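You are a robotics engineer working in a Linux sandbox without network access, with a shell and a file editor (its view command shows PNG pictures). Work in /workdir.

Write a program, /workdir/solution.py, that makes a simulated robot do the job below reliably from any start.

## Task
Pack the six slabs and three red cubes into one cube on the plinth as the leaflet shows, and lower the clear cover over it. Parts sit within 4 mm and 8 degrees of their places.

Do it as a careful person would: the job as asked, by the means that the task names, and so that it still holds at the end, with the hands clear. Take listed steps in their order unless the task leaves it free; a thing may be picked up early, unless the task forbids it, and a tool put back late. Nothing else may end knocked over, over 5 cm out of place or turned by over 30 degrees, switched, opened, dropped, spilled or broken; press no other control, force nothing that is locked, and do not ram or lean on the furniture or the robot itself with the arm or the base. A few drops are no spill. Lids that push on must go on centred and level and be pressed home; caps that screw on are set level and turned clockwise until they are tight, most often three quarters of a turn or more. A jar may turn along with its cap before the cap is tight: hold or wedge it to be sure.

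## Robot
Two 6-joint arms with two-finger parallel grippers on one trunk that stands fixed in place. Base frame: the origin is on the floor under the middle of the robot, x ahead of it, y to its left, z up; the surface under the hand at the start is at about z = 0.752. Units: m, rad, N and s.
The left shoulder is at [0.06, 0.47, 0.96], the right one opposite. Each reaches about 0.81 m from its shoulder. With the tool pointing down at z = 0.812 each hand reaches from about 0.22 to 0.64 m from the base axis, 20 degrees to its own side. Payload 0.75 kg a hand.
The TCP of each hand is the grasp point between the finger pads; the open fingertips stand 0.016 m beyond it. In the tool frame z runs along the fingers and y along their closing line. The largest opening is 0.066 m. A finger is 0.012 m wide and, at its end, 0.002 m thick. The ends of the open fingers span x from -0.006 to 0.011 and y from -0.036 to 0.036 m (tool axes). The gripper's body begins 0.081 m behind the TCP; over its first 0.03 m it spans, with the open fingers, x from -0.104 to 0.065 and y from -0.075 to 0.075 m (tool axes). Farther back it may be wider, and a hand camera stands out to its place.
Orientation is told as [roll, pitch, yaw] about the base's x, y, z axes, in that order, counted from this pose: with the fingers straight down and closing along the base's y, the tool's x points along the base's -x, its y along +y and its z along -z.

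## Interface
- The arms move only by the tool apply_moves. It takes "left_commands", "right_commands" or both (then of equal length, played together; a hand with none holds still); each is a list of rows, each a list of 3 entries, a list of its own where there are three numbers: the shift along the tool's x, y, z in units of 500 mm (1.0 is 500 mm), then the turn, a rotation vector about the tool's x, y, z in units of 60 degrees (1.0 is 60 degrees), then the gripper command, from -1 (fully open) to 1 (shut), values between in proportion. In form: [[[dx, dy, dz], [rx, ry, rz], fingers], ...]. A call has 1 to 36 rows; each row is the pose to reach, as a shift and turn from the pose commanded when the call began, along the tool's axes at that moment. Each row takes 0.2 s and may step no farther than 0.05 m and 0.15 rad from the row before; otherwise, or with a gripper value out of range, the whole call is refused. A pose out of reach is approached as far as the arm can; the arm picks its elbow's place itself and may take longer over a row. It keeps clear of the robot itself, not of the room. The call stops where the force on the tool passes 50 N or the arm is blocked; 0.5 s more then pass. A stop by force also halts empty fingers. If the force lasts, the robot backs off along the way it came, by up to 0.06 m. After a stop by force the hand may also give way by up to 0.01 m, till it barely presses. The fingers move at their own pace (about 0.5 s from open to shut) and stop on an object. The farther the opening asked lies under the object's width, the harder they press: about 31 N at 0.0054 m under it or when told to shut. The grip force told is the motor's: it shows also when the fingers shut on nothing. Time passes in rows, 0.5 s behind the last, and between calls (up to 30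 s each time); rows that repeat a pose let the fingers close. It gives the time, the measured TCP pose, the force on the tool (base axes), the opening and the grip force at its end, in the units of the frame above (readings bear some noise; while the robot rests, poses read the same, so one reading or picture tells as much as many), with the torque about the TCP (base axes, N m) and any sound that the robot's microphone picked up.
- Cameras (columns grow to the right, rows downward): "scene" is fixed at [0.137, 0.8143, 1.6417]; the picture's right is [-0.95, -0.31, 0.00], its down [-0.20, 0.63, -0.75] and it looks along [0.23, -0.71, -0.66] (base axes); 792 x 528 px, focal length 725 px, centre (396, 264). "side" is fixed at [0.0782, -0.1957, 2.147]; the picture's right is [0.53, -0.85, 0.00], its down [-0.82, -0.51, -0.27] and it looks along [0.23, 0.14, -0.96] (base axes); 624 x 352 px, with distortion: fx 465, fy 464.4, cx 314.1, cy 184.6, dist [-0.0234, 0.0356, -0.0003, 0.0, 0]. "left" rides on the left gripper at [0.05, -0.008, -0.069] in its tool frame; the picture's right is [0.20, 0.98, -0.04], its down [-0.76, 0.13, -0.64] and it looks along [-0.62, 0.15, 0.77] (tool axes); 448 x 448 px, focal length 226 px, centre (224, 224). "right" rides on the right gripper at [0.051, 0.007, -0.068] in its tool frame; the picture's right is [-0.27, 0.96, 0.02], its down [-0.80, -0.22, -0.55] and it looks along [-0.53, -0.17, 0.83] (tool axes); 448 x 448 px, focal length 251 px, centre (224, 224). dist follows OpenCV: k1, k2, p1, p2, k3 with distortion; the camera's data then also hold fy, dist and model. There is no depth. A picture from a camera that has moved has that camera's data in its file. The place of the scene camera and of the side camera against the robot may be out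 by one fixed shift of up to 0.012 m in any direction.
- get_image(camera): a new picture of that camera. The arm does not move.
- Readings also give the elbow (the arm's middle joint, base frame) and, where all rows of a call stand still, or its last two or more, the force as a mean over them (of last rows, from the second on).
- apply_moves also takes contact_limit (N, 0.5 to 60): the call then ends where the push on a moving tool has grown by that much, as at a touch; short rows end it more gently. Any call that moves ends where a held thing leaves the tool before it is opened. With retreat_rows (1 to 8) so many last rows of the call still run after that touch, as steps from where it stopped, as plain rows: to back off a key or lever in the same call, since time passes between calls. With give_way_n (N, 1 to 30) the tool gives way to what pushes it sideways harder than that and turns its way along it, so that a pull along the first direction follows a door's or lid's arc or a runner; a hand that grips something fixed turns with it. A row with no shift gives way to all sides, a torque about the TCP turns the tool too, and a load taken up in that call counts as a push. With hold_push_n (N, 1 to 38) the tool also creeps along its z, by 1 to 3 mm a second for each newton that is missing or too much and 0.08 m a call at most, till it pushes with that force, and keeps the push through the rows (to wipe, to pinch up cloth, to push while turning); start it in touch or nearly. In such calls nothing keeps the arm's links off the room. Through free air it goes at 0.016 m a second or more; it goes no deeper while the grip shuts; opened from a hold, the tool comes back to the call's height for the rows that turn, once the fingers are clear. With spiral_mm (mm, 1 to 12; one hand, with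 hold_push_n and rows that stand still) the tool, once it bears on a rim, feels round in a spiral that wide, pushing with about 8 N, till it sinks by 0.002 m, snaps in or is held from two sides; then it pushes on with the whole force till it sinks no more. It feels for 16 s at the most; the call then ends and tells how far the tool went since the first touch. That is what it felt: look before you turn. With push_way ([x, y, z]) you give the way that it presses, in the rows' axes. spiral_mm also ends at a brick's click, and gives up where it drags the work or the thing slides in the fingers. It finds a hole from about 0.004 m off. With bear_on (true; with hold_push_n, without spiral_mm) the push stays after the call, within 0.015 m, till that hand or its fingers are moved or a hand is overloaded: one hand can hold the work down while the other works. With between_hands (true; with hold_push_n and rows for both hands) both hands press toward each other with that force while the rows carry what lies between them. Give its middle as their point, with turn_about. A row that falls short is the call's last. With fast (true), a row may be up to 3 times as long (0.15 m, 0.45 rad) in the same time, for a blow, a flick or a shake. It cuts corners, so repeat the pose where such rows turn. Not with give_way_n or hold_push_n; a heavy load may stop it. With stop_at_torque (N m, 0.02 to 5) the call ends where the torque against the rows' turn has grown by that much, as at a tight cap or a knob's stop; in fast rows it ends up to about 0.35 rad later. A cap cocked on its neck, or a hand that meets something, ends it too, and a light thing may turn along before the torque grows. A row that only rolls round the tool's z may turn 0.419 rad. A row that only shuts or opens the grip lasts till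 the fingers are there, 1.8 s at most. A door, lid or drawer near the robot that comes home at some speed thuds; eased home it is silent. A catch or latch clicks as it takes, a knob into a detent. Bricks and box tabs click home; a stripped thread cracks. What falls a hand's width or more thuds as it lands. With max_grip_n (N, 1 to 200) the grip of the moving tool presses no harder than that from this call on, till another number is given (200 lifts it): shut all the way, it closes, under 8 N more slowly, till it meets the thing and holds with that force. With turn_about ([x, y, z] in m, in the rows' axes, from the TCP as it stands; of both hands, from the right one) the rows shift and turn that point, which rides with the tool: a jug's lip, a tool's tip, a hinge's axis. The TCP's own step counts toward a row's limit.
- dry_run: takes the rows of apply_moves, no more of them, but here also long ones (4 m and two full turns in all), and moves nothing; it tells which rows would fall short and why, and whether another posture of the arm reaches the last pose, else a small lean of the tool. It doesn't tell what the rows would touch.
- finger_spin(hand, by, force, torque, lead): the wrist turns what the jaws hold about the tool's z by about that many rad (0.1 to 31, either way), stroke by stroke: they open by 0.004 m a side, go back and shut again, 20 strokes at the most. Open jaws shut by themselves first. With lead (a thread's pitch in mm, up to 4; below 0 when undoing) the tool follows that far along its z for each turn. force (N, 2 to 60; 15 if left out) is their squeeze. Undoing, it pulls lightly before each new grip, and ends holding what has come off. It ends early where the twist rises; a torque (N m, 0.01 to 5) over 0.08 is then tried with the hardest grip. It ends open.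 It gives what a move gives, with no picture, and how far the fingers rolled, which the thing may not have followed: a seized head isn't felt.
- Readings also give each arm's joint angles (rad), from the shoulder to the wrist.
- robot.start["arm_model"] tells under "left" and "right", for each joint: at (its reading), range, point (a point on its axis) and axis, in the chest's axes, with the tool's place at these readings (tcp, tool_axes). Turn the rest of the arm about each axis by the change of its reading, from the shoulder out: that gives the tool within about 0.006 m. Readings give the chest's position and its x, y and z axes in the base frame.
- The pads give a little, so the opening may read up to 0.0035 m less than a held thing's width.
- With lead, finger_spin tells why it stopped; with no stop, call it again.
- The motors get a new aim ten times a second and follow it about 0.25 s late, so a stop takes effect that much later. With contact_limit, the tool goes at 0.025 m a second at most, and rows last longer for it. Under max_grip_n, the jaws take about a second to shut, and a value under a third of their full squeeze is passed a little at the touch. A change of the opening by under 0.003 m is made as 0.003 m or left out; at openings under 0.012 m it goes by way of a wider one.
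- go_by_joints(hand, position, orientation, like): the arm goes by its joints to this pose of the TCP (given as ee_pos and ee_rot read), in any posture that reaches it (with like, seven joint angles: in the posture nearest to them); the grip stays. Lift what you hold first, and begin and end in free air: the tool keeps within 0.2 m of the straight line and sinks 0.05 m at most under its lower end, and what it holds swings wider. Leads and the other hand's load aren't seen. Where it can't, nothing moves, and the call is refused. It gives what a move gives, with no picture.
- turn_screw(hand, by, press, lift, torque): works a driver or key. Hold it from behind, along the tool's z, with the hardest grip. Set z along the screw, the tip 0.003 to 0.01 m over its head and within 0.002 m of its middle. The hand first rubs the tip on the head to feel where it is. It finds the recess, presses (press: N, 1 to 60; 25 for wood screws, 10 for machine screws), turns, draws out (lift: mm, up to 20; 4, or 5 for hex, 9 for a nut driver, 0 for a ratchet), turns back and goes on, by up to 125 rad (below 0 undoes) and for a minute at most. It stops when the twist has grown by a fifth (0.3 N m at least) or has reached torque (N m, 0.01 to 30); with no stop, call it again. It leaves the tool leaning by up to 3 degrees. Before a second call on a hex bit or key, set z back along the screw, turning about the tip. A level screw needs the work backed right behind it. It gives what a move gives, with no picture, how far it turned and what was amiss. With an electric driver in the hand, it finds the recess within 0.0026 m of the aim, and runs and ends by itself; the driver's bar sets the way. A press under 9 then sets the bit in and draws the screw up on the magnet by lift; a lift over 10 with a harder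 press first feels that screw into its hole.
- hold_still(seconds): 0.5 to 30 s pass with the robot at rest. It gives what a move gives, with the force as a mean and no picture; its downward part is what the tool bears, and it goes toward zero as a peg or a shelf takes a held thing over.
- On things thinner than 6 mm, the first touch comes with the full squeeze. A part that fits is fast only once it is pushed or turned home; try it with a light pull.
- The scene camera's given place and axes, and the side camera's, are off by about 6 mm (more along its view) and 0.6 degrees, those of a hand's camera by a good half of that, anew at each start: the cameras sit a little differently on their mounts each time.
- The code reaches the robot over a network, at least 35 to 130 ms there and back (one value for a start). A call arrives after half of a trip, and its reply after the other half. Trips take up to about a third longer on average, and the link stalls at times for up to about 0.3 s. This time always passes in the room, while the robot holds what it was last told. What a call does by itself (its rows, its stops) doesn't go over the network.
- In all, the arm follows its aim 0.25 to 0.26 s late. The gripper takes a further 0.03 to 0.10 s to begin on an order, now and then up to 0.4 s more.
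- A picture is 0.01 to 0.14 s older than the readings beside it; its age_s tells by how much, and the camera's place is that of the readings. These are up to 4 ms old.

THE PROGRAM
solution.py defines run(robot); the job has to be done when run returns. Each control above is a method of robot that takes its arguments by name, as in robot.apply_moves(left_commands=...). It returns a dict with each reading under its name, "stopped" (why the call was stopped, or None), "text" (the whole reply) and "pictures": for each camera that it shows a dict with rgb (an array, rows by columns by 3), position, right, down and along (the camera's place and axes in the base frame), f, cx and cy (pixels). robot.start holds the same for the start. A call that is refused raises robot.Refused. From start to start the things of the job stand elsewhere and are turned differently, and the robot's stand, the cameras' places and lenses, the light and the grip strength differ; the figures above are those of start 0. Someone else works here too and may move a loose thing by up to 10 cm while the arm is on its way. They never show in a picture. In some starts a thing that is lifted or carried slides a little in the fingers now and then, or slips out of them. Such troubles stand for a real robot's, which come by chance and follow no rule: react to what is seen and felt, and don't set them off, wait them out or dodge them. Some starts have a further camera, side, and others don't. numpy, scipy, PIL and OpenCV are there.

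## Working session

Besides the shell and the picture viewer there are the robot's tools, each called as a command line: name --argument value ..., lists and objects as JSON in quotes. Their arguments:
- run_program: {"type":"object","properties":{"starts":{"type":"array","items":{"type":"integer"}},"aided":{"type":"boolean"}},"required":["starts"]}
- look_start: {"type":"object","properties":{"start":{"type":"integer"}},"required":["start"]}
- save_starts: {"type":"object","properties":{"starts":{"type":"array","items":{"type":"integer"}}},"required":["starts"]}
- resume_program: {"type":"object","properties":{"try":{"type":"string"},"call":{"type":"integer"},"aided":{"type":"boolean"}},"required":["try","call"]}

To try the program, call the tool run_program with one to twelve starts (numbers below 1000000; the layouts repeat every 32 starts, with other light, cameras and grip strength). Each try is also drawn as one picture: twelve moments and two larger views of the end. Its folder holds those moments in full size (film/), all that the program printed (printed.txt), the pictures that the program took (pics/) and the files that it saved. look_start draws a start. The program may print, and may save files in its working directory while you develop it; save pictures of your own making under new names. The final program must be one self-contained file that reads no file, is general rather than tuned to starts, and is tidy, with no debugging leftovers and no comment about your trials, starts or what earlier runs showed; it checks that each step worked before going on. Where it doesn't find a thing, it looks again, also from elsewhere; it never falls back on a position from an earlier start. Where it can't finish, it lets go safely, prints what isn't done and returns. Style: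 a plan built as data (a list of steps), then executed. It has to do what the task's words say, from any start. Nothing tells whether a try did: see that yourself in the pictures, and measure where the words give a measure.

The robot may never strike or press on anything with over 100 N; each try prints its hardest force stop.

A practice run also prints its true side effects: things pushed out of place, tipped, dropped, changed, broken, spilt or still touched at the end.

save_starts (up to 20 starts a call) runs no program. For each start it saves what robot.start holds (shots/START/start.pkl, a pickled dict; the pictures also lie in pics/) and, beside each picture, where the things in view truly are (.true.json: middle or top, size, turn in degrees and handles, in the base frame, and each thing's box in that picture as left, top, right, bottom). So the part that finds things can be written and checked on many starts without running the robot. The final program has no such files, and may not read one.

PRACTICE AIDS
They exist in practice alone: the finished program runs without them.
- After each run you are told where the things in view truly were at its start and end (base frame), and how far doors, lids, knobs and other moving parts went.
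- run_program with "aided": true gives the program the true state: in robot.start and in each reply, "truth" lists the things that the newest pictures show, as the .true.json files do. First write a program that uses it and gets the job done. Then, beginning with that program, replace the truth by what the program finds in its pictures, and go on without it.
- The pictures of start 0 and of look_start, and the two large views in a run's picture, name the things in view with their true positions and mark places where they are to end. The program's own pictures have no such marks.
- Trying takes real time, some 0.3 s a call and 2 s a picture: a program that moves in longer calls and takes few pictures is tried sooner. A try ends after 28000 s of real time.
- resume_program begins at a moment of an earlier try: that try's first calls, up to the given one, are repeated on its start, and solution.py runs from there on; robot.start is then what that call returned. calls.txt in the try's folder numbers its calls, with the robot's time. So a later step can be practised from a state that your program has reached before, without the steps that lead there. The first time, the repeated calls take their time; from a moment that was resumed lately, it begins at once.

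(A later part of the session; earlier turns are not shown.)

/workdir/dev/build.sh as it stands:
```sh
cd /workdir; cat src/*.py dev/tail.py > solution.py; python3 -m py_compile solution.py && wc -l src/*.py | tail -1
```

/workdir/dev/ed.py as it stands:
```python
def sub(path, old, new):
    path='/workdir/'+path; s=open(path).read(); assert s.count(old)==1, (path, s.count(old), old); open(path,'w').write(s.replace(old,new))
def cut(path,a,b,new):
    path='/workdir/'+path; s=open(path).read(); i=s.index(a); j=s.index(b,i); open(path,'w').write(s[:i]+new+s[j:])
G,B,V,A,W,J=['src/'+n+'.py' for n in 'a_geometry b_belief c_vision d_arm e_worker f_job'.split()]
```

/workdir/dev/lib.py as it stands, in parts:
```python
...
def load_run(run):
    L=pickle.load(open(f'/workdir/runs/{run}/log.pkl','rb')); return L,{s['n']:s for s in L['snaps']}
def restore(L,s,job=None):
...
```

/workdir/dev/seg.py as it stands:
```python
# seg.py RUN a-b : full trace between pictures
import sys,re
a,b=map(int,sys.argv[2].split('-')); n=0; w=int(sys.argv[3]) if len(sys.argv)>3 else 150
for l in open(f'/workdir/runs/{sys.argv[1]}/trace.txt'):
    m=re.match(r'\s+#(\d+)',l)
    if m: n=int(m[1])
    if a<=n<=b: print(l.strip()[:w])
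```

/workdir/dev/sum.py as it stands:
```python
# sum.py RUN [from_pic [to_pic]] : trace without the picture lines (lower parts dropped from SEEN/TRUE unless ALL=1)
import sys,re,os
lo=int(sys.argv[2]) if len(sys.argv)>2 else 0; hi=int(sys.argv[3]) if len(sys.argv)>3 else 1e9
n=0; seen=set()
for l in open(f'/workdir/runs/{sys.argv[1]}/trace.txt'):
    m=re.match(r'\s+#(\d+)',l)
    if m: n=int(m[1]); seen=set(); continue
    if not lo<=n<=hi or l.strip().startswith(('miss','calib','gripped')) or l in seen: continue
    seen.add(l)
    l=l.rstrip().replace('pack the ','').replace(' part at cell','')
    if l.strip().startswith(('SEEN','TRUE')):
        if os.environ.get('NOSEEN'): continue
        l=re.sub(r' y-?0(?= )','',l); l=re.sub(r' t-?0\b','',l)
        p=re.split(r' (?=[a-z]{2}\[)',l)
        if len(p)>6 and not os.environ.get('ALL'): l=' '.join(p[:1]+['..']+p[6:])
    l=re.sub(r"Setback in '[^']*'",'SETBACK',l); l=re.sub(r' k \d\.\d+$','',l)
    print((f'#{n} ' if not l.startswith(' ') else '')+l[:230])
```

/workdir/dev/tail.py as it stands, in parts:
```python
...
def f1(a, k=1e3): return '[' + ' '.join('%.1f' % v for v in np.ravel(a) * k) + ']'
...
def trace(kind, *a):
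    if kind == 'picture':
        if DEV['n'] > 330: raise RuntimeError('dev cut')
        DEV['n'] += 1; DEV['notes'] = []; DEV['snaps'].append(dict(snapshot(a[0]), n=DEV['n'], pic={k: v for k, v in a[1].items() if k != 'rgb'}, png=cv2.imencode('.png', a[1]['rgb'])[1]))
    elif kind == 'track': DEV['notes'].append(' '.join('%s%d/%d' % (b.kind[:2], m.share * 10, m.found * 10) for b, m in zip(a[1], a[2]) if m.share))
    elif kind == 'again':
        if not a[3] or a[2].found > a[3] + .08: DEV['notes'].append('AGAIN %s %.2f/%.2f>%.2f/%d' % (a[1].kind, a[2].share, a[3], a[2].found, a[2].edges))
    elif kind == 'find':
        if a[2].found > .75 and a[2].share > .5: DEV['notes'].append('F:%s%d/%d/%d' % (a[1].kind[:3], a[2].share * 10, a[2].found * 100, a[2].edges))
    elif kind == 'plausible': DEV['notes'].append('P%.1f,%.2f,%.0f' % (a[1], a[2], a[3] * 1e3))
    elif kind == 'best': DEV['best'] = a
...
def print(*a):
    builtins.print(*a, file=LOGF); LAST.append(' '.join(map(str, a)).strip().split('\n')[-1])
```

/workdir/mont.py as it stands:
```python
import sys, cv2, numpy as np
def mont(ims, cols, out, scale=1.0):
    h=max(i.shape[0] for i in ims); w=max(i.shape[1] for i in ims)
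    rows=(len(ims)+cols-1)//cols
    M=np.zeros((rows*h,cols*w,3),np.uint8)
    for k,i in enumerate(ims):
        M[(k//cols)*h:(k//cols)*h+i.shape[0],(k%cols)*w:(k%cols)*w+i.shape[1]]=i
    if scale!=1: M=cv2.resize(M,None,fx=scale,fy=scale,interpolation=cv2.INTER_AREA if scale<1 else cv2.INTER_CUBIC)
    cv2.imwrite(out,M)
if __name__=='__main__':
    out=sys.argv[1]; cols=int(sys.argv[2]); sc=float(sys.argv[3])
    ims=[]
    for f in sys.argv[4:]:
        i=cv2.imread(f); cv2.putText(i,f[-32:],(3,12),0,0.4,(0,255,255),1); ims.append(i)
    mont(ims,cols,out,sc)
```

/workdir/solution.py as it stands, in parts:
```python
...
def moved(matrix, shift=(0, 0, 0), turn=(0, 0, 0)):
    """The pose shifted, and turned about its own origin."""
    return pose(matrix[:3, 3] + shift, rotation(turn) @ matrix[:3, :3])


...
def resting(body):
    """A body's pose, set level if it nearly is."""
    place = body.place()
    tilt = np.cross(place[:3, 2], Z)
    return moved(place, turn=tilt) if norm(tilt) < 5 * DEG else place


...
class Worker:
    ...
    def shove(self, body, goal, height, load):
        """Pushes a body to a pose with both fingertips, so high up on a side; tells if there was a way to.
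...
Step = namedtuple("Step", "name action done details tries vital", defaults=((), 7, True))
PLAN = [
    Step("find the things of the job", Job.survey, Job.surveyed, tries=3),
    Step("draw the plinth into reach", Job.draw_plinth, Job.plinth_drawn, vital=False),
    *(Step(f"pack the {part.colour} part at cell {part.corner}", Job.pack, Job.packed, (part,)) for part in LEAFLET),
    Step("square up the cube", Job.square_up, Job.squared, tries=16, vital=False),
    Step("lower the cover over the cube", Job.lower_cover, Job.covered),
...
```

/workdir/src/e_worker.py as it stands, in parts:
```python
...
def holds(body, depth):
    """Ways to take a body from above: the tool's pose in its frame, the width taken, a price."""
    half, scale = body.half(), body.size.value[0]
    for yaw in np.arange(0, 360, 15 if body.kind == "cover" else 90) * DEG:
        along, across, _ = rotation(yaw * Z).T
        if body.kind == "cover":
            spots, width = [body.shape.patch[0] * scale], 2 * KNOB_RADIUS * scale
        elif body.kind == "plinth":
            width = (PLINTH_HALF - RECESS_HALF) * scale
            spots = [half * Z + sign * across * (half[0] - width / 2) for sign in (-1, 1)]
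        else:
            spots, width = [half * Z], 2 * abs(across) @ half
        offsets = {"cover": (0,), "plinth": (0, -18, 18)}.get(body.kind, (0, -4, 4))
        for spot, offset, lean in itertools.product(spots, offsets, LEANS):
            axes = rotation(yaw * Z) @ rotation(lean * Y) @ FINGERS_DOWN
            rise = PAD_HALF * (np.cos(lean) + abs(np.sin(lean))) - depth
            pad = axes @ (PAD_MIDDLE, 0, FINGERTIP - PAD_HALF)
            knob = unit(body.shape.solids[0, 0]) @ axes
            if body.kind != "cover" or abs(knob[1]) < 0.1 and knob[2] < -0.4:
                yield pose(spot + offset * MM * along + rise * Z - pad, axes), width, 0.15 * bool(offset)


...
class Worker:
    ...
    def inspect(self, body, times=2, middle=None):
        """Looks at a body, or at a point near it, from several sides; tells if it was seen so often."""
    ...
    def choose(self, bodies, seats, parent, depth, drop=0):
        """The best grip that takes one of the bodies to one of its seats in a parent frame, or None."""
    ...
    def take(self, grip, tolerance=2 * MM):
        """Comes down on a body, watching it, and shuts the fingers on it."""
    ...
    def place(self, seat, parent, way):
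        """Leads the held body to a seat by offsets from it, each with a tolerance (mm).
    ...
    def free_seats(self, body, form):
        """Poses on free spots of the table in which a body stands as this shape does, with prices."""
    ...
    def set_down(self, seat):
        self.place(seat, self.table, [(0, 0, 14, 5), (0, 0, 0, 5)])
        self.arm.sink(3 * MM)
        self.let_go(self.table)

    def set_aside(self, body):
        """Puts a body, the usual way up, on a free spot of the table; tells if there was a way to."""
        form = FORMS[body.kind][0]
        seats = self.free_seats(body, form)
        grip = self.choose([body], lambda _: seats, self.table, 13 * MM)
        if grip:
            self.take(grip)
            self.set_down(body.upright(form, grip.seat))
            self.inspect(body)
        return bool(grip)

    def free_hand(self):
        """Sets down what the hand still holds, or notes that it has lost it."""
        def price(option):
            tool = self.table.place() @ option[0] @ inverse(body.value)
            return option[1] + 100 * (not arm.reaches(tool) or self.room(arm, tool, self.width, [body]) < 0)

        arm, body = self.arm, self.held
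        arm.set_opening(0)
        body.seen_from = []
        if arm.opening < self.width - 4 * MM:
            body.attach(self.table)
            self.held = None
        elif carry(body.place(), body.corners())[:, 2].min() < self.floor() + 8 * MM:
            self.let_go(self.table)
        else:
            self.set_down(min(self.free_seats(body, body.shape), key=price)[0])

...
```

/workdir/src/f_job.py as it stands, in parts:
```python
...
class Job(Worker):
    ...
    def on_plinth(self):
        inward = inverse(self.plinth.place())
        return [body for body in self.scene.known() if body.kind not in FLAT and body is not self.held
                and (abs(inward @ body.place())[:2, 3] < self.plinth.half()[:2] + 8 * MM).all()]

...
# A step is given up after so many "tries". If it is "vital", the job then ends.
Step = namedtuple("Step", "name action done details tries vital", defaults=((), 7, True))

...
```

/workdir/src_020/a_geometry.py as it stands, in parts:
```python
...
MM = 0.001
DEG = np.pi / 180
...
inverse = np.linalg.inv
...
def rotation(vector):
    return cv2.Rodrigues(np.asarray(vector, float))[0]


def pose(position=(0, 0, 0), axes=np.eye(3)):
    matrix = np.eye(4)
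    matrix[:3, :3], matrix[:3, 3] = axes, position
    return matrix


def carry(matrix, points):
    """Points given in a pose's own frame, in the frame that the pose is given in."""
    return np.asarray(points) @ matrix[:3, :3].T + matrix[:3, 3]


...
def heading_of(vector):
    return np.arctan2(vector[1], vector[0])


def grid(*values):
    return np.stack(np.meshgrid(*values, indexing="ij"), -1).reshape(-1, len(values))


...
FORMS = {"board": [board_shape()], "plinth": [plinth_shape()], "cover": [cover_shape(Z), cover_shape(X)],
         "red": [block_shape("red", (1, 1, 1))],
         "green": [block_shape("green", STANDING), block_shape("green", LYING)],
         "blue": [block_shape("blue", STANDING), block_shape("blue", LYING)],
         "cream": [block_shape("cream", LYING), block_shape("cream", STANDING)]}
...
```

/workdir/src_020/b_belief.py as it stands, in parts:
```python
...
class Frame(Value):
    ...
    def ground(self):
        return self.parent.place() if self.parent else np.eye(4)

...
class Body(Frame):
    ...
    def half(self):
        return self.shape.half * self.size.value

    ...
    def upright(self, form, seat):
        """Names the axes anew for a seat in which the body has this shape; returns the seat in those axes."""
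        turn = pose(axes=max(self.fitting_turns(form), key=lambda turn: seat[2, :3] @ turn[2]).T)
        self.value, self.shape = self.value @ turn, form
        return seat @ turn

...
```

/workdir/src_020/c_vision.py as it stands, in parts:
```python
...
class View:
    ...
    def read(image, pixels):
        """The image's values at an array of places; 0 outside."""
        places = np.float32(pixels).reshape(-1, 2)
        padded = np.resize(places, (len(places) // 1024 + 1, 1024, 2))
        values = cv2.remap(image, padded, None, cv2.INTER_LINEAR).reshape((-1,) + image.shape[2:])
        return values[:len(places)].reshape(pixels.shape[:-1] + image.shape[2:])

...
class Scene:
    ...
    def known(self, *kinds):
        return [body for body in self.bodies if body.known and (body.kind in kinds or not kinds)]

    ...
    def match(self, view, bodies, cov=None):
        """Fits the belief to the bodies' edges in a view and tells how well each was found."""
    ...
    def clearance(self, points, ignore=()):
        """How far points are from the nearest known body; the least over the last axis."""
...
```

View /workdir/tmp/a.png

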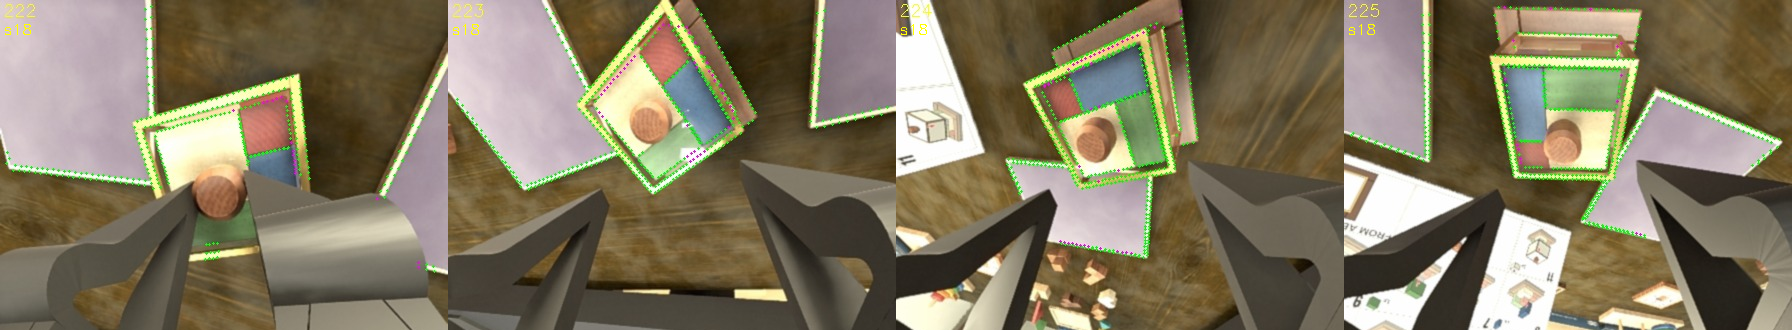

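```bash
cd /workdir && python3 dev/seg.py 022_start167 20-50 150; echo; NOSEEN=1 python3 dev/sum.py 022_start20 20 50; NOSEEN=1 python3 dev/sum.py 022_start20 165 ; grep SEEN runs/022_start20/trace.txt | tail -1;  NOSEEN=1 python3 dev/sum.py 022_start21 115 150
```

```text
#20 c90 r k13 bl10/9 gr7/9 co5/9 cr6/9 cr10/9 re10/9 bo2/5 bo3/9
#21 c93 r k13 bl10/9 gr7/9 co5/7 cr5/9 cr10/9 re10/9 bo2/5 bo2/7 | bl10/9 gr7/9 co5/7 cr5/9 cr10/9 re10/9 bo2/7
miss [-1.2 0.9 -1.8] [-0.0 0.2 -0.1]
#22 c95 r k13 bl10/9 bl3/8 gr7/9 co6/6 cr4/9 cr9/9 re10/8 bo2/4 bo2/7 | bl10/9 bl3/8 gr7/9 co6/6 cr4/9 cr9/9 re10/8 bo2/7
miss [-1.6 -0.7 -2.0] [-0.2 0.1 -0.3]
gripped [51.4 50.0]
#23 c99 r k13 bl3/9 pl4/8 cr2/9 bo0/9 bo0/9
#24 c101 r k13 bl3/9 pl4/9 cr1/9 bo0/9
hold cream 0.82>0.92 [-0.2 -2.7 -0.3 -0.  -0.4 -0.1]
#25 c103 r k13 bl4/9 pl3/9 bo0/9
miss [-1.6 -0.5 0.7] [-0.1 0.2 -0.1] held [6.4 -0.6 14.3] [-9.5 -0.2]
#26 c105 r k13 bl4/9 pl4/9 bo0/9
miss [-0.0 -0.7 0.4] [0.1 -0.1 -0.1] held [6.4 -0.6 14.3] [-9.5 -0.2]
#27 c107 r k13 bl4/9 pl3/9 bo0/9
miss [0.1 1.8 -0.4] [0.3 0.0 -0.2] held [6.4 -0.6 14.3] [-9.5 -0.2]
#28 c109 r k13 bl4/9 pl3/9 bo0/9
miss [-0.0 1.0 0.6] [0.0 0.0 -0.0] held [6.4 -0.6 14.3] [-9.5 -0.2]
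#29 c111 r k13 bl4/9 pl3/9 co0/0 | bl4/9 pl3/9
miss [-1.6 -1.7 -4.9] [-0.4 0.4 -0.1] held [6.4 -0.6 14.3] [-9.5 -0.2]
#30 c113 r k13 bl4/9 pl3/9 co0/0 | bl4/9 pl3/9
miss [-1.8 -2.3 -4.8] [-0.5 0.3 -0.1] held [6.4 -0.6 14.3] [-9.5 -0.2]
#31 c115 r k13 bl4/9 pl3/9 co0/0 | bl4/9 pl3/9
miss [-2.2 -2.4 -4.0] [-0.4 0.3 0.1] held [6.4 -0.6 14.3] [-9.5 -0.2]
Setback in 'pack the cream part at cell (1, 0, 0)': the part caught on something
STEP pack the cream part at cell (1, 0, 0) call 115 k 1.079
#32 c119 r k13
#33 c121 r k13
hold cream 0.36>0.99 [ 0.7 -0.1  3.3  0.  -0.3 -0.1]
#34 c123 r k13
miss [-0.9 0.5 -0.8] [0.0 -0.0 -0.0] held [7.1 -0.6 17.6] [-9.2 -0.2]
#35 c125 r k13
miss [-1.3 -0.0 -1.8] [-0.0 -0.1 0.0] held [7.1 -0.6 17.6] [-9.2 -0.2]
#36 c133 r k13 cr10/7 | AGAIN cream 1.00/0.75>1.00/4
#37 c135 r k13 bl10/9 gr5/9 pl10/8 cr4/9 cr10/9 re10/9 re10/9 bo3/8 bo3/9
grip right cream [309.7 -301.7 754.7] lean 10 -10 w [51.3 65.3] cost 0.1
#38 c139 r k13 cr10/9 bo0/7
#39 c142 r k13 cr10/9
miss [-1.5 -0.9 -1.7] [-0.1 0.1 -0.2]
#40 c144 r k13 cr9/9
miss [-1.5 -0.4 -1.9] [-0.1 0.3 -0.1]
gripped [51.3 50.0]
stopped stopped in row 7 (right hand): the held thing left the tool; the commanded pose is now the measured one
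Setback in 'pack the cream part at cell (1, 0, 0)': stopped in row 7 (right hand): the held thing left the tool; the commanded pose is now the measure
STEP pack the cream part at cell (1, 0, 0) call 148 k 1.078
#41 c153 r k13 cr10/1 bo2/9 | bo2/9 | AGAIN cream 1.00/0.00>0.00/0
#42 c155 r k13 cr10/9 cr10/0 bo3/9 | cr10/9 bo3/9 | AGAIN cream 1.00/0.00>0.00/0
#43 c157 r k13 bl10/9 gr8/9 co8/9 cr10/9 cr10/0 re10/9 bo2/9 bo5/9 | bl10/9 gr8/9 co8/9 cr10/9 re10/9 bo2/9 bo5/9 | AGAIN cream 1.00/0.00>0.00/0
#44 c160 r k13 pl2/7 co4/8 bo3/9 | F:cre10/95/4 | P1.0,0.30,2 | F:cre10/97/5 | P1.0,0.30,-0 | F:cre5/76/4
#45 c163 r k13 co3/8 cr10/9 bo3/9
#46 c165 r k13 bl10/9 bl10/9 gr5/9 gr8/9 pl10/8 cr10/9 cr10/9 re10/9 re10/9 re10/9 bo5/7 bo5/9
grip right cream [425.3 -142.3 765.1] lean 10 10 w [51.3 65.3] cost 0.1
#47 c168 r k13 bl4/8 bl4/9 pl4/9 co2/7 cr10/9 re8/9 re10/9 re7/9 bo6/9 bo2/8
#48 c171 r k13 pl4/8 co1/8 cr10/9 bo4/9 bo1/6
miss [0.2 -0.3 -0.7] [0.1 -0.0 0.4]
#49 c173 r k13 pl7/7 co0/8 cr9/9 bo2/9 bo1/5
miss [0.8 0.7 -1.0] [-0.0 -0.2 -0.4]
gripped [51.3 50.0]
#50 c177 r k13 pl4/7 bo1/9

#21 STEP draw the plinth into reach call 92
  route [354.8 13.0] [342.8 19.0] [342.8 19.0]
  grip right plinth [354.8 13.0 753.0] lean 0 -0 w [18.7 32.7] cost 0.0
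#28 STEP cream (1, 0, 0) call 117
  grip right cream [425.9 -105.2 761.6] lean 14 0 w [47.9 61.9] cost 0.1
   stopped stopped in row 6 (right hand): the held thing left the tool; the commanded pose is now the measured one
#31 SETBACK: stopped in row 6 (right hand): the held thing left the tool; the commanded pose is now the measured one
#31 STEP cream (1, 0, 0) call 128
  grip right cream [427.2 -104.0 762.1] lean 13 0 w [47.8 61.8] cost 0.1
   hold cream 0.99>0.99 [ 0.4  0.7 -0.5 -0.2  0.2  0.1]
#50 STEP red (0, 0, 0) call 181
  grip left red [500.4 138.8 764.6] lean 0 -0 w [23.7 37.7] cost 0.3
#173 STEP lower the cover over the cube call 505
  grip right cover [548.0 -215.7 789.9] lean 10 10 w [23.6 37.6] cost 0.4
   stopped stopped in row 7 (right hand): the held thing left the tool; the commanded pose is now the measured one
#176 SETBACK: stopped in row 7 (right hand): the held thing left the tool; the commanded pose is now the measured one
#176 STEP lower the cover over the cube call 517
  grip right cover [563.7 -227.8 790.6] lean 10 10 w [23.6 37.6] cost 0.1
   hold cover 0.97>0.97 [ 1.1  0.1 -0.3 -0.  -0.   0.2]
#206 STEP push the plinth back to where it stood call 593
   shove right cover [ 59.8 -12.2   0. ] 2.050179062925186 0.012 [ 41.7  -7.1 -90.6]
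#210 STEP push the plinth back to where it stood call 610
   shove right cover [60.2 -9.8  0. ] -0.22679341749526918 0.012 [ 41.7  -7.  -90.6]
#214 STEP centre the cover call 628
  grip right cover [458.5 -2.9 803.5] lean 18 18 w [23.6 37.6] cost 0.4
   hold cover 0.99>0.99 [ 1.2 -0.1 -0.1  0.2 -0.3  0. ]
#226 The cube is packed and covered.
  SEEN [455.5 -3.2] cr[0.3 -0.6 1.0] y-0 t0 re[0.6 -0.5 0.2] y0 t0 re[0.0 -0.0 -0.0] y-0 t0 gr[-0.2 0.3 0.6] y1 t0 bl[-0.3 -0.3 0.4] y-0 t0 cr[1.2 0.8 0.8] y-0 t0 gr[0.7 1.5 0.0] y-0 t0 bl[0.5 0.8 0.3] y-1 t1 re[0.5 0.0 0.7] y-0 t1 co[1.2 0.3 -0.5] y-1 t1
#121 STEP blue (2, 0, 1) call 368
  grip left blue [503.3 252.5 781.4] lean 0 -0 w [45.6 59.6] cost 0.2
   stopped stopped in row 7 (left hand): the held thing left the tool; the commanded pose is now the measured one
#124 SETBACK: stopped in row 7 (left hand): the held thing left the tool; the commanded pose is now the measured one
#124 STEP blue (2, 0, 1) call 380
  no grip
  grip left blue [498.0 270.1 770.0] lean 45 -45 w [45.6 59.6] cost 3.1
   hold blue 0.33>0.87 [-2.8 -1.   3.7 -1.1  2.4 -1.6]
#143 STEP blue (2, 0, 1) call 434
  grip left blue [273.5 268.5 771.9] lean 0 -0 w [45.6 59.6] cost 0.2
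   hold blue 1.00>1.00 [-0.3 -0.4  0.3 -0.3  0.3 -0.3]
```

```bash
cd /workdir && cat > dev/leaf.py <<'E'
# leaf.py RUN... : the leaflet of each run, rectified onto that of the first -> tmp/a.png
import sys,glob,cv2,numpy as np
sift=cv2.SIFT_create()
def load(f): return cv2.resize(cv2.imread(f),None,fx=2,fy=2,interpolation=cv2.INTER_CUBIC)
def pics(r): return [f for f in sorted(glob.glob(f'/workdir/runs/{r}/pics/*_left.png'))[1:6]+sorted(glob.glob(f'/workdir/runs/{r}/pics/*_right.png'))[1:6]]
out=[]
for r in sys.argv[1:]:
    best=None
    for f in pics(r):
        im=cv2.imread(f); hsv=cv2.cvtColor(im,cv2.COLOR_BGR2HSV)
        s=((hsv[...,2]>170)&(hsv[...,1]<50))[:260].sum()
        if best is None or s>best[0]: best=(s,f)
    im=cv2.resize(cv2.imread(pics(r)[int(__import__('os').environ.get('K',2))])[:300],None,fx=1.5,fy=1.5,interpolation=cv2.INTER_CUBIC)
    cv2.putText(im,r,(3,16),0,.6,(0,0,255),2); out.append(im)
while len(out)%3: out.append(0*out[0])
cv2.imwrite('/workdir/tmp/a.png',np.vstack([np.hstack(out[i:i+3]) for i in range(0,len(out),3)]))
E
K=4 python3 dev/leaf.py 022_start16 022_start17 022_start18 022_start19 022_start20 022_start21
```

```text
(no output)
```

View /workdir/tmp/a.png

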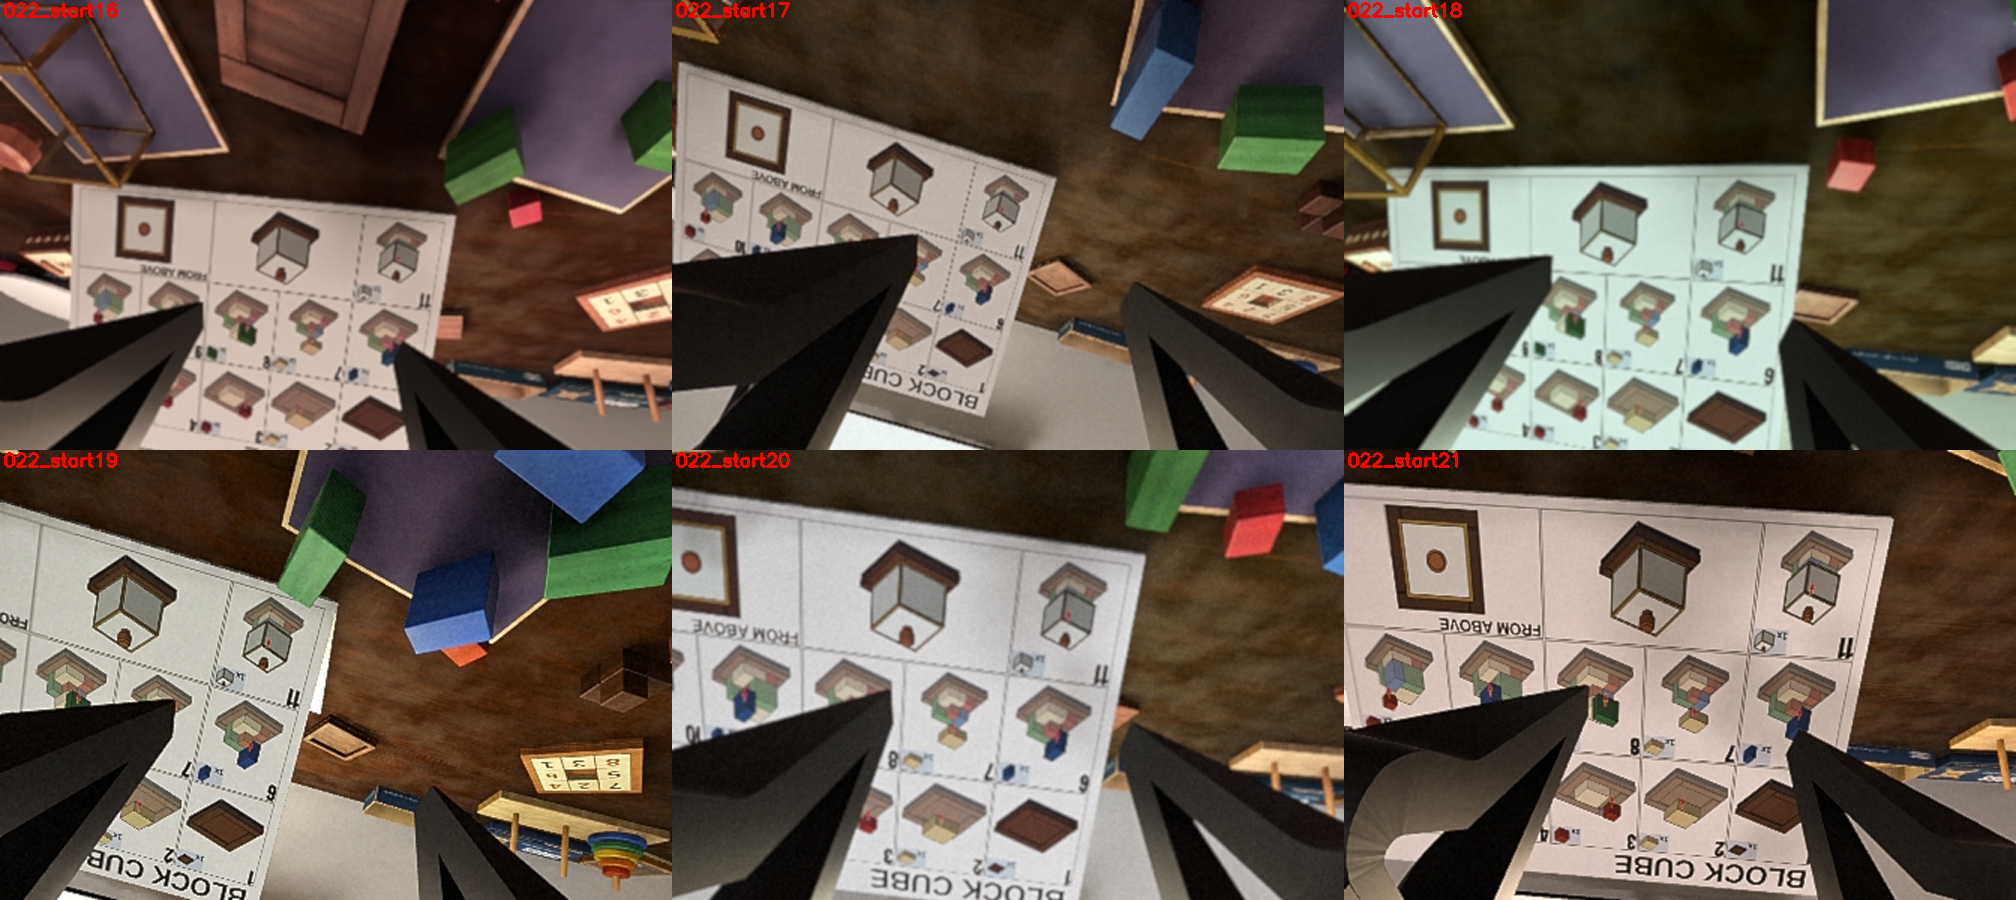

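```bash
cd /workdir/dev && cat lib.py t_lying.py
```

```text
import sys,glob,time,pickle,os
sys.path.insert(0,'/workdir'); sys.path.insert(0,'/workdir/exp')
TR=[]
def trace(*a): TR.append(a)
for _f in sorted(glob.glob('/workdir/'+os.environ.get('SRC','src')+'/*.py')): exec(compile(open(_f).read(),_f,'exec'))
from mont import mont
np.set_printoptions(suppress=True,linewidth=220,precision=3)
COL=dict(red=(0,0,255),green=(0,255,0),blue=(255,128,0),cream=(255,0,255),board=(255,255,0),plinth=(0,255,255),cover=(255,255,255),fingers=(0,128,255))
def draw(scene,view,text='',z=2,bodies=None):
    im=cv2.resize(np.uint8(255*(view.colours[...,::-1]/255)**.75),None,fx=z,fy=z,interpolation=cv2.INTER_CUBIC)
    B=scene.known() if bodies is None else bodies
    if B:
        S,_=scene.sample(view,B)
        if len(S.points):
            m,su,_=view.measure(S,2.5)
            for u,o,ok in zip(view.project(S.points),S.owner,(su>.5)&(abs(m)<1.5)):
                cv2.circle(im,tuple(np.int32(((u+.5)*z-.5).round()).tolist()),1,(0,255,0) if ok else (255,0,255),-1)
    cv2.putText(im,text,(3,16),0,.55,(0,255,255),1)
    return im
class Dummy:
    Refused=RuntimeError
    def __init__(s,start): s.start=start
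def load_run(run):
    L=pickle.load(open(f'/workdir/runs/{run}/log.pkl','rb')); return L,{s['n']:s for s in L['snaps']}
def restore(L,s,job=None):
    job=job or Job(Dummy(L['start'])); it=job.belief.items
    job.belief.restore(s['state'])
    for i,p in zip(it,s['parents']):
        if p is not None: i.parent=it[p]
    for b,(k,f) in zip(job.scene.bodies,s['bodies']): b.known=k; b.shape=FORMS[b.kind][f]
    job.scene.sought=s.get('sought')
    for b,l in zip(job.scene.bodies,s.get('free',s.get('level',[]))): b.freedom=(LOOSE,LEVEL,WEDGED)[int(l)]
    for a,(ang,o) in zip(job.arms,s['arms']): a.linkage.angles=ang; a.opening=o
    job.arm=[a for a in job.arms if a.side==s['arm']][0]
    job.held=next((b for b in job.scene.bodies if b.parent is job.arm.tool),None)
    return job
def picture(s): return dict(s['pic'],rgb=cv2.imdecode(s['png'],1))
from t_rep import *
L,S=load_run('017_start131'); ims=[]; j=None; o=[]
for n in list(range(212,277)):
    j=restore(L,S[n],j); j.cover.known=False; j.scene.sought='cover'; TR.clear(); t=time.time()
    v=View(picture(S[n]),j.arm); u=v.project(np.array([.452,-.155,.796]))
    if not ((u>0)&(u<(448,330))).all(): continue
    j.scene.track(v); P=j.cover.place()
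    print(n,'%.1fs'%(time.time()-t),'d%.0f'%(norm(v.eye()-(.452,-.155,.796))*1e3),(P[:3,3]*1e3).round() if j.cover.known else '-',j.cover.known and round(heading_of(P[:3,0])/DEG),' '.join(x for x in notes().split(' | ') if x[0] in 'FP')[:80])
    ims.append(draw(j.scene,v,str(n),1)[:330])
mont(ims[:12],4,'/workdir/tmp/a.png')
```

```bash
cd /workdir/dev && cat > t_fall.py <<'E'
from lib import *
import re
rng=np.random.default_rng(0); res={}
def trace(*a): pass
for run in sys.argv[1:]:
    L,S=load_run(run); n=0; steps={}
    for l in open(f'/workdir/runs/{run}/trace.txt'):
        m=re.match(r'\s+#(\d+)',l)
        if m: n=int(m[1])
        m=re.match(r'STEP (pack the (\w+) part at cell \(.*\)|lower the (cover))',l)
        if m: steps.setdefault(m[1],(n+1,m[2] or m[3]))
    for name,(n,kind) in steps.items():
        if kind=='red': continue
        for rep in range(3):
            j=restore(L,S[n]); c=[b for b in j.scene.known(kind) if b not in j.on_plinth()]; b=c[rng.integers(len(c))]
            low=b.place()[2,3]-b.half()[2]; b.shape=FORMS[kind][1]; p0=b.place()[:3,3].copy()
            for _ in range(200):
                P=pose(np.r_[p0[:2]+rng.normal(size=2)*(.04 if kind=='cover' else .02),low+b.half()[2]],rotation(rng.uniform(0,6.3)*Z))
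                if j.scene.clearance(carry(P,grid(*[np.linspace(-1,1,6)]*2,(-.8,0,1))*b.half()),[b])>0.5*MM: break
            else: continue
            b.value=inverse(b.ground())@P
            form=FORMS[kind][0]; seats=j.free_seats(b,form); g=j.choose([b],lambda _:seats,j.table,13*MM)
            seats=j.free_seats(b,b.shape); g2=g or j.choose([b],lambda _:seats,j.table,13*MM)
            res.setdefault(kind,[]).append((bool(g),bool(g2)))
            if not g: print(run,kind,(P[:3,3]*1e3).round(),round(heading_of(P[:3,0])/DEG),'as it lies:',bool(g2))
for k,v in res.items(): print(k,len(v),np.sum(v,0))
E
OPENBLAS_NUM_THREADS=1 timeout 560 python3 t_fall.py 022_start16 022_start17 022_start18 022_start19 022_start20 > /tmp/o1 & OPENBLAS_NUM_THREADS=1 timeout 560 python3 t_fall.py 022_start21 022_start162 022_start164 022_start165 022_start167 > /tmp/o2; wait; cat /tmp/o1 /tmp/o2
```

```text
022_start16 cream [ 449. -261.  779.] -66 as it lies: True
022_start16 cream [ 484. -164.  778.] -170 as it lies: True
022_start16 cream [ 495. -188.  778.] -39 as it lies: True
022_start16 cream [ 503. -145.  778.] -154 as it lies: True
022_start16 green [580. 108. 767.] -44 as it lies: True
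022_start16 cover [ 637. -191.  794.] 108 as it lies: False
022_start16 cover [ 557. -108.  794.] -20 as it lies: False
022_start16 cover [ 593. -260.  794.] -133 as it lies: False
022_start17 green [534. 149. 764.] -11 as it lies: True
022_start17 blue [581. 103. 764.] -39 as it lies: True
022_start17 cream [ 429. -225.  776.] 96 as it lies: True
022_start17 blue [592. 105. 764.] -11 as it lies: True
022_start17 blue [573.  66. 764.] 45 as it lies: True
022_start17 cover [ 535. -211.  792.] -160 as it lies: False
022_start17 cover [ 544. -168.  792.] -134 as it lies: False
022_start18 cream [ 491. -150.  786.] 147 as it lies: True
022_start18 cream [ 497. -280.  785.] 150 as it lies: True
022_start18 cream [ 461. -253.  786.] 114 as it lies: True
022_start18 cream [ 512. -285.  786.] -67 as it lies: True
022_start18 cover [ 578. -151.  803.] -147 as it lies: False
022_start18 cover [ 563. -241.  803.] -143 as it lies: False
022_start19 cream [ 454. -270.  780.] -180 as it lies: True
022_start19 cream [ 425. -339.  780.] 143 as it lies: True
022_start19 green [575.  28. 767.] -84 as it lies: False
022_start19 green [602.  16. 767.] 27 as it lies: False
022_start19 blue [504.  88. 767.] -71 as it lies: True
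022_start19 green [572.  33. 767.] -72 as it lies: True
022_start19 green [637.   3. 767.] -165 as it lies: False
022_start19 blue [634.  89. 767.] 50 as it lies: False
022_start19 cover [ 567. -300.  795.] -6 as it lies: False
022_start20 green [555.  95. 754.] 63 as it lies: True
022_start20 green [553.  96. 754.] 172 as it lies: True
022_start20 green [544.  94. 754.] -128 as it lies: True
022_start20 blue [569. 221. 766.] 127 as it lies: True
022_start20 cover [ 529. -255.  794.] 65 as it lies: False
cream 30 [19 30]
green 30 [21 27]
blue 30 [24 29]
cover 15 [6 6]
022_start21 cream [398. -38. 782.] 6 as it lies: True
022_start21 cream [386. -76. 782.] -66 as it lies: True
022_start21 green [463. 297. 770.] -48 as it lies: True
022_start21 green [556. 229. 770.] 10 as it lies: True
022_start21 blue [544. 291. 771.] 129 as it lies: True
022_start21 blue [562. 281. 771.] -39 as it lies: True
022_start21 cover [486. -98. 798.] -25 as it lies: False
022_start21 cover [ 530. -162.  798.] -48 as it lies: False
022_start162 cream [ 388. -217.  790.] -27 as it lies: True
022_start162 green [591. 220. 777.] -138 as it lies: True
022_start162 green [543. 198. 777.] 6 as it lies: True
022_start162 cream [379. -99. 791.] 104 as it lies: True
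022_start162 cream [406. -52. 791.] -134 as it lies: True
022_start164 cream [ 464. -121.  780.] -42 as it lies: True
022_start164 cream [445. -88. 780.] -67 as it lies: True
022_start164 green [604. 195. 765.] -26 as it lies: True
022_start164 green [616. 233. 765.] 51 as it lies: True
022_start164 green [591. 251. 765.] 60 as it lies: True
022_start164 green [652. 173. 766.] 140 as it lies: True
022_start164 cover [ 545. -138.  794.] 115 as it lies: False
022_start165 cream [ 367. -234.  778.] -71 as it lies: True
022_start165 green [505.  68. 764.] -124 as it lies: True
022_start165 green [574. 104. 764.] -59 as it lies: True
022_start165 blue [430. 127. 765.] -43 as it lies: True
022_start165 green [549.  27. 765.] -6 as it lies: True
022_start165 cover [ 547. -239.  791.] 44 as it lies: False
022_start167 green [590. 265. 763.] 46 as it lies: True
022_start167 green [571. 298. 763.] -36 as it lies: True
022_start167 blue [562. 139. 762.] 49 as it lies: True
022_start167 blue [598. 176. 762.] -35 as it lies: True
022_start167 cover [ 541. -152.  793.] -151 as it lies: False
022_start167 cover [ 596. -216.  793.] 39 as it lies: False
022_start167 cover [ 594. -176.  793.] 84 as it lies: False
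cream 30 [22 30]
green 30 [17 30]
blue 30 [25 30]
cover 15 [8 8]
```

```bash
cd /workdir/dev && cat > t_fall2.py <<'E'
from lib import *
def trace(*a): pass
L,S=load_run('022_start17')
for kind,n in (('cream',30),('green',70),('cover',170)):
    j=restore(L,S[n]); b=[b for b in j.scene.known(kind) if b not in j.on_plinth()][0]; b.parent=j.table; j.held=None; b.shape=FORMS[kind][1]
    for x in (.25,.28,.34):
        for y in (-.3,-.21,-.12,.12,.3):
            o=[]
            for yaw in range(0,dict(cream=180,green=90,cover=360)[kind],45):
                b.value=pose((x,y,b.half()[2]),rotation(yaw*DEG*Z)); t=time.time()
                seats=j.free_seats(b,FORMS[kind][0]); g=j.choose([b],lambda _:seats,j.table,13*MM)
                o.append('%d:%s'%(yaw,'Y' if g else '-'))
            print(kind,x,y,*o,'%.1fs'%(time.time()-t))
E
OPENBLAS_NUM_THREADS=1 timeout 560 python3 t_fall2.py
```

```text
cream 0.25 -0.3 0:- 45:Y 90:Y 135:Y 0.4s
cream 0.25 -0.21 0:- 45:Y 90:Y 135:Y 0.4s
cream 0.25 -0.12 0:- 45:Y 90:Y 135:Y 1.6s
cream 0.25 0.12 0:- 45:Y 90:Y 135:Y 0.8s
cream 0.25 0.3 0:- 45:Y 90:Y 135:Y 0.6s
cream 0.28 -0.3 0:Y 45:Y 90:Y 135:Y 0.4s
cream 0.28 -0.21 0:Y 45:Y 90:Y 135:Y 0.4s
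cream 0.28 -0.12 0:Y 45:Y 90:Y 135:Y 1.6s
cream 0.28 0.12 0:Y 45:Y 90:Y 135:Y 1.8s
cream 0.28 0.3 0:Y 45:Y 90:Y 135:Y 0.5s
cream 0.34 -0.3 0:Y 45:Y 90:Y 135:- 0.8s
cream 0.34 -0.21 0:Y 45:Y 90:Y 135:Y 0.4s
cream 0.34 -0.12 0:Y 45:Y 90:Y 135:- 0.6s
cream 0.34 0.12 0:Y 45:Y 90:Y 135:Y 1.9s
cream 0.34 0.3 0:Y 45:Y 90:Y 135:Y 0.6s
green 0.25 -0.3 0:- 45:Y 0.2s
green 0.25 -0.21 0:Y 45:Y 0.4s
green 0.25 -0.12 0:Y 45:Y 1.4s
green 0.25 0.12 0:Y 45:Y 0.1s
green 0.25 0.3 0:Y 45:Y 0.1s
green 0.28 -0.3 0:Y 45:Y 0.2s
green 0.28 -0.21 0:Y 45:Y 1.6s
green 0.28 -0.12 0:Y 45:Y 0.8s
green 0.28 0.12 0:Y 45:Y 0.1s
green 0.28 0.3 0:Y 45:Y 0.1s
green 0.34 -0.3 0:Y 45:- 1.6s
green 0.34 -0.21 0:Y 45:Y 0.4s
green 0.34 -0.12 0:Y 45:Y 2.2s
green 0.34 0.12 0:Y 45:Y 0.1s
green 0.34 0.3 0:Y 45:Y 0.1s
cover 0.25 -0.3 0:Y 45:Y 90:- 135:- 180:- 225:- 270:- 315:Y 0.1s
cover 0.25 -0.21 0:Y 45:- 90:- 135:- 180:- 225:- 270:- 315:Y 0.1s
cover 0.25 -0.12 0:Y 45:- 90:- 135:- 180:- 225:- 270:- 315:Y 0.1s
cover 0.25 0.12 0:Y 45:Y 90:- 135:- 180:- 225:- 270:- 315:- 1.6s
cover 0.25 0.3 0:Y 45:Y 90:- 135:- 180:- 225:- 270:- 315:Y 0.0s
cover 0.28 -0.3 0:Y 45:Y 90:Y 135:- 180:- 225:- 270:Y 315:Y 0.1s
cover 0.28 -0.21 0:Y 45:- 90:Y 135:- 180:- 225:- 270:Y 315:Y 0.1s
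cover 0.28 -0.12 0:Y 45:- 90:- 135:- 180:- 225:- 270:Y 315:Y 0.1s
cover 0.28 0.12 0:Y 45:Y 90:Y 135:- 180:- 225:- 270:- 315:- 1.3s
cover 0.28 0.3 0:Y 45:Y 90:Y 135:- 180:- 225:- 270:Y 315:Y 0.0s
cover 0.34 -0.3 0:Y 45:Y 90:Y 135:Y 180:- 225:- 270:Y 315:Y 0.1s
cover 0.34 -0.21 0:Y 45:Y 90:Y 135:Y 180:- 225:- 270:Y 315:Y 0.1s
cover 0.34 -0.12 0:Y 45:- 90:- 135:- 180:Y 225:- 270:Y 315:Y 0.1s
cover 0.34 0.12 0:Y 45:Y 90:Y 135:- 180:- 225:Y 270:- 315:- 0.3s
cover 0.34 0.3 0:Y 45:Y 90:Y 135:- 180:- 225:Y 270:Y 315:Y 0.0s
```

```bash
cd /workdir && cp -r src src_022 && cd dev && python3 - <<'E'
from ed import *
cut(W,'    def set_aside(self, body):','    def free_hand(self):','''    def grip_to_table(self, body, seats):
        return self.choose([body], lambda _: seats, self.table, 13 * MM)

    def can_right(self, body, seat):
        """Whether a fallen body could be turned the usual way up from a seat on the table."""
        value, body.value = body.value, inverse(body.ground()) @ self.table.place() @ seat
        grip = self.grip_to_table(body, self.free_seats(body, FORMS[body.kind][0]))
        body.value = value
        return bool(grip)

    def set_aside(self, body):
        """Puts a body on a free spot of the table; tells if there was a way to.

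        A fallen body is turned the usual way up, or else brought to where that can be done.
        """
        form = FORMS[body.kind][0]
        grip = self.grip_to_table(body, self.free_seats(body, form))
        if not grip and body.shape is not form:
            form = body.shape
            seats = [(seat, price) for seat, price in self.free_seats(body, form) if self.can_right(body, seat)]
            grip = self.grip_to_table(body, seats)
        if grip:
            self.take(grip)
            self.set_down(body.upright(form, grip.seat))
            self.inspect(body)
        return bool(grip)

''')
sub(W,'knob[2] < -0.4:','knob[2] < -0.15:')
sub(J,'defaults=((), 7, True)','defaults=((), 10, True)')
E
python3 - <<'E'
s=open('t_fall.py').read()
s=s.replace("seats=j.free_seats(b,b.shape); g2=g or j.choose([b],lambda _:seats,j.table,13*MM)","t=time.time(); g2=g or j.grip_to_table(b,[o for o in j.free_seats(b,b.shape) if j.can_right(b,o[0])])").replace("if not g: print","if not g2 or time.time()-t>25: print").replace("bool(g2))\nfor","bool(g2),'%.0fs'%(time.time()-t))\nfor").replace('range(3)','range(3 if kind=="cover" else 1)')
open('t_fall.py','w').write(s)
E
OPENBLAS_NUM_THREADS=1 timeout 560 python3 -u t_fall.py 022_start16 022_start17 022_start18 022_start19 022_start20 > /tmp/o1 & OPENBLAS_NUM_THREADS=1 timeout 560 python3 -u t_fall.py 022_start21 022_start162 022_start164 022_start165 022_start167 > /tmp/o2; wait; cat /tmp/o1 /tmp/o2
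```

```text
022_start16 cover [ 582. -135.  794.] 138 as it lies: False 2s
022_start17 cover [ 558. -269.  792.] 19 as it lies: False 4s
022_start18 cover [ 613. -165.  803.] -25 as it lies: False 2s
022_start19 blue [633.  86. 767.] -56 as it lies: False 19s
022_start19 green [606.  34. 767.] 93 as it lies: False 17s
022_start19 cover [ 469. -258.  795.] -160 as it lies: False 7s
cream 10 [ 6 10]
green 10 [5 9]
blue 10 [7 9]
cover 15 [ 6 11]
022_start162 cover [ 573. -139.  806.] 132 as it lies: False 2s
022_start164 green [574. 157. 766.] -24 as it lies: True 28s
022_start164 cover [ 638. -177.  794.] -48 as it lies: False 2s
022_start164 cover [ 553. -195.  794.] 54 as it lies: False 2s
022_start164 cover [ 612. -159.  794.] -63 as it lies: False 2s
022_start165 green [553.  92. 764.] 160 as it lies: False 22s
022_start165 cover [ 549. -158.  791.] 93 as it lies: False 5s
022_start167 cover [ 599. -173.  793.] 99 as it lies: False 2s
022_start167 cover [ 522. -182.  793.] 46 as it lies: False 2s
cream 10 [ 5 10]
green 10 [5 9]
blue 10 [ 9 10]
cover 15 [4 8]
```

```bash
cd /workdir && cat > dev/x_mess.py <<'E'

def mess(j):
    j.messed = True; n = 0
    rng = np.random.default_rng(1)
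    for b in sorted(j.scene.known('green', 'blue'), key=lambda b: -b.place()[0, 3]):
        for s in sorted((-1, 1), key=lambda s: s * b.place()[0, 1]):
            P = resting(b); d = s * P[:3, 1]
            pts = carry(P, grid(np.linspace(-.025, .025, 5), s * np.linspace(.015, .075, 6), (-.008, .01)))
            if n < 3 and j.scene.clearance(pts, [b]) > 1 * MM and pts[:, 0].max() < .63 and pts[:, 1].max() < max(o.place()[1, 3] for o in j.scene.known('red', 'green', 'blue')) + .03:
                try:
                    if j.shove(b, moved(P, .032 * d), .041, b): n += 1; print('  TOPPLED', b.kind, f1(P[:3, 3])); break
                except Setback as e: print('  mess', e)
    j.failed = []
PLAN.insert(2, Step('mess', mess, lambda j: getattr(j, 'messed', False)))
E
sed -i "s/DEV\['n'\] > 330/DEV['n'] > 420/" dev/tail.py; bash dev/build.sh; cat dev/x_mess.py >> solution.py; python3 -m py_compile solution.py
```

```text
 1850 total
```

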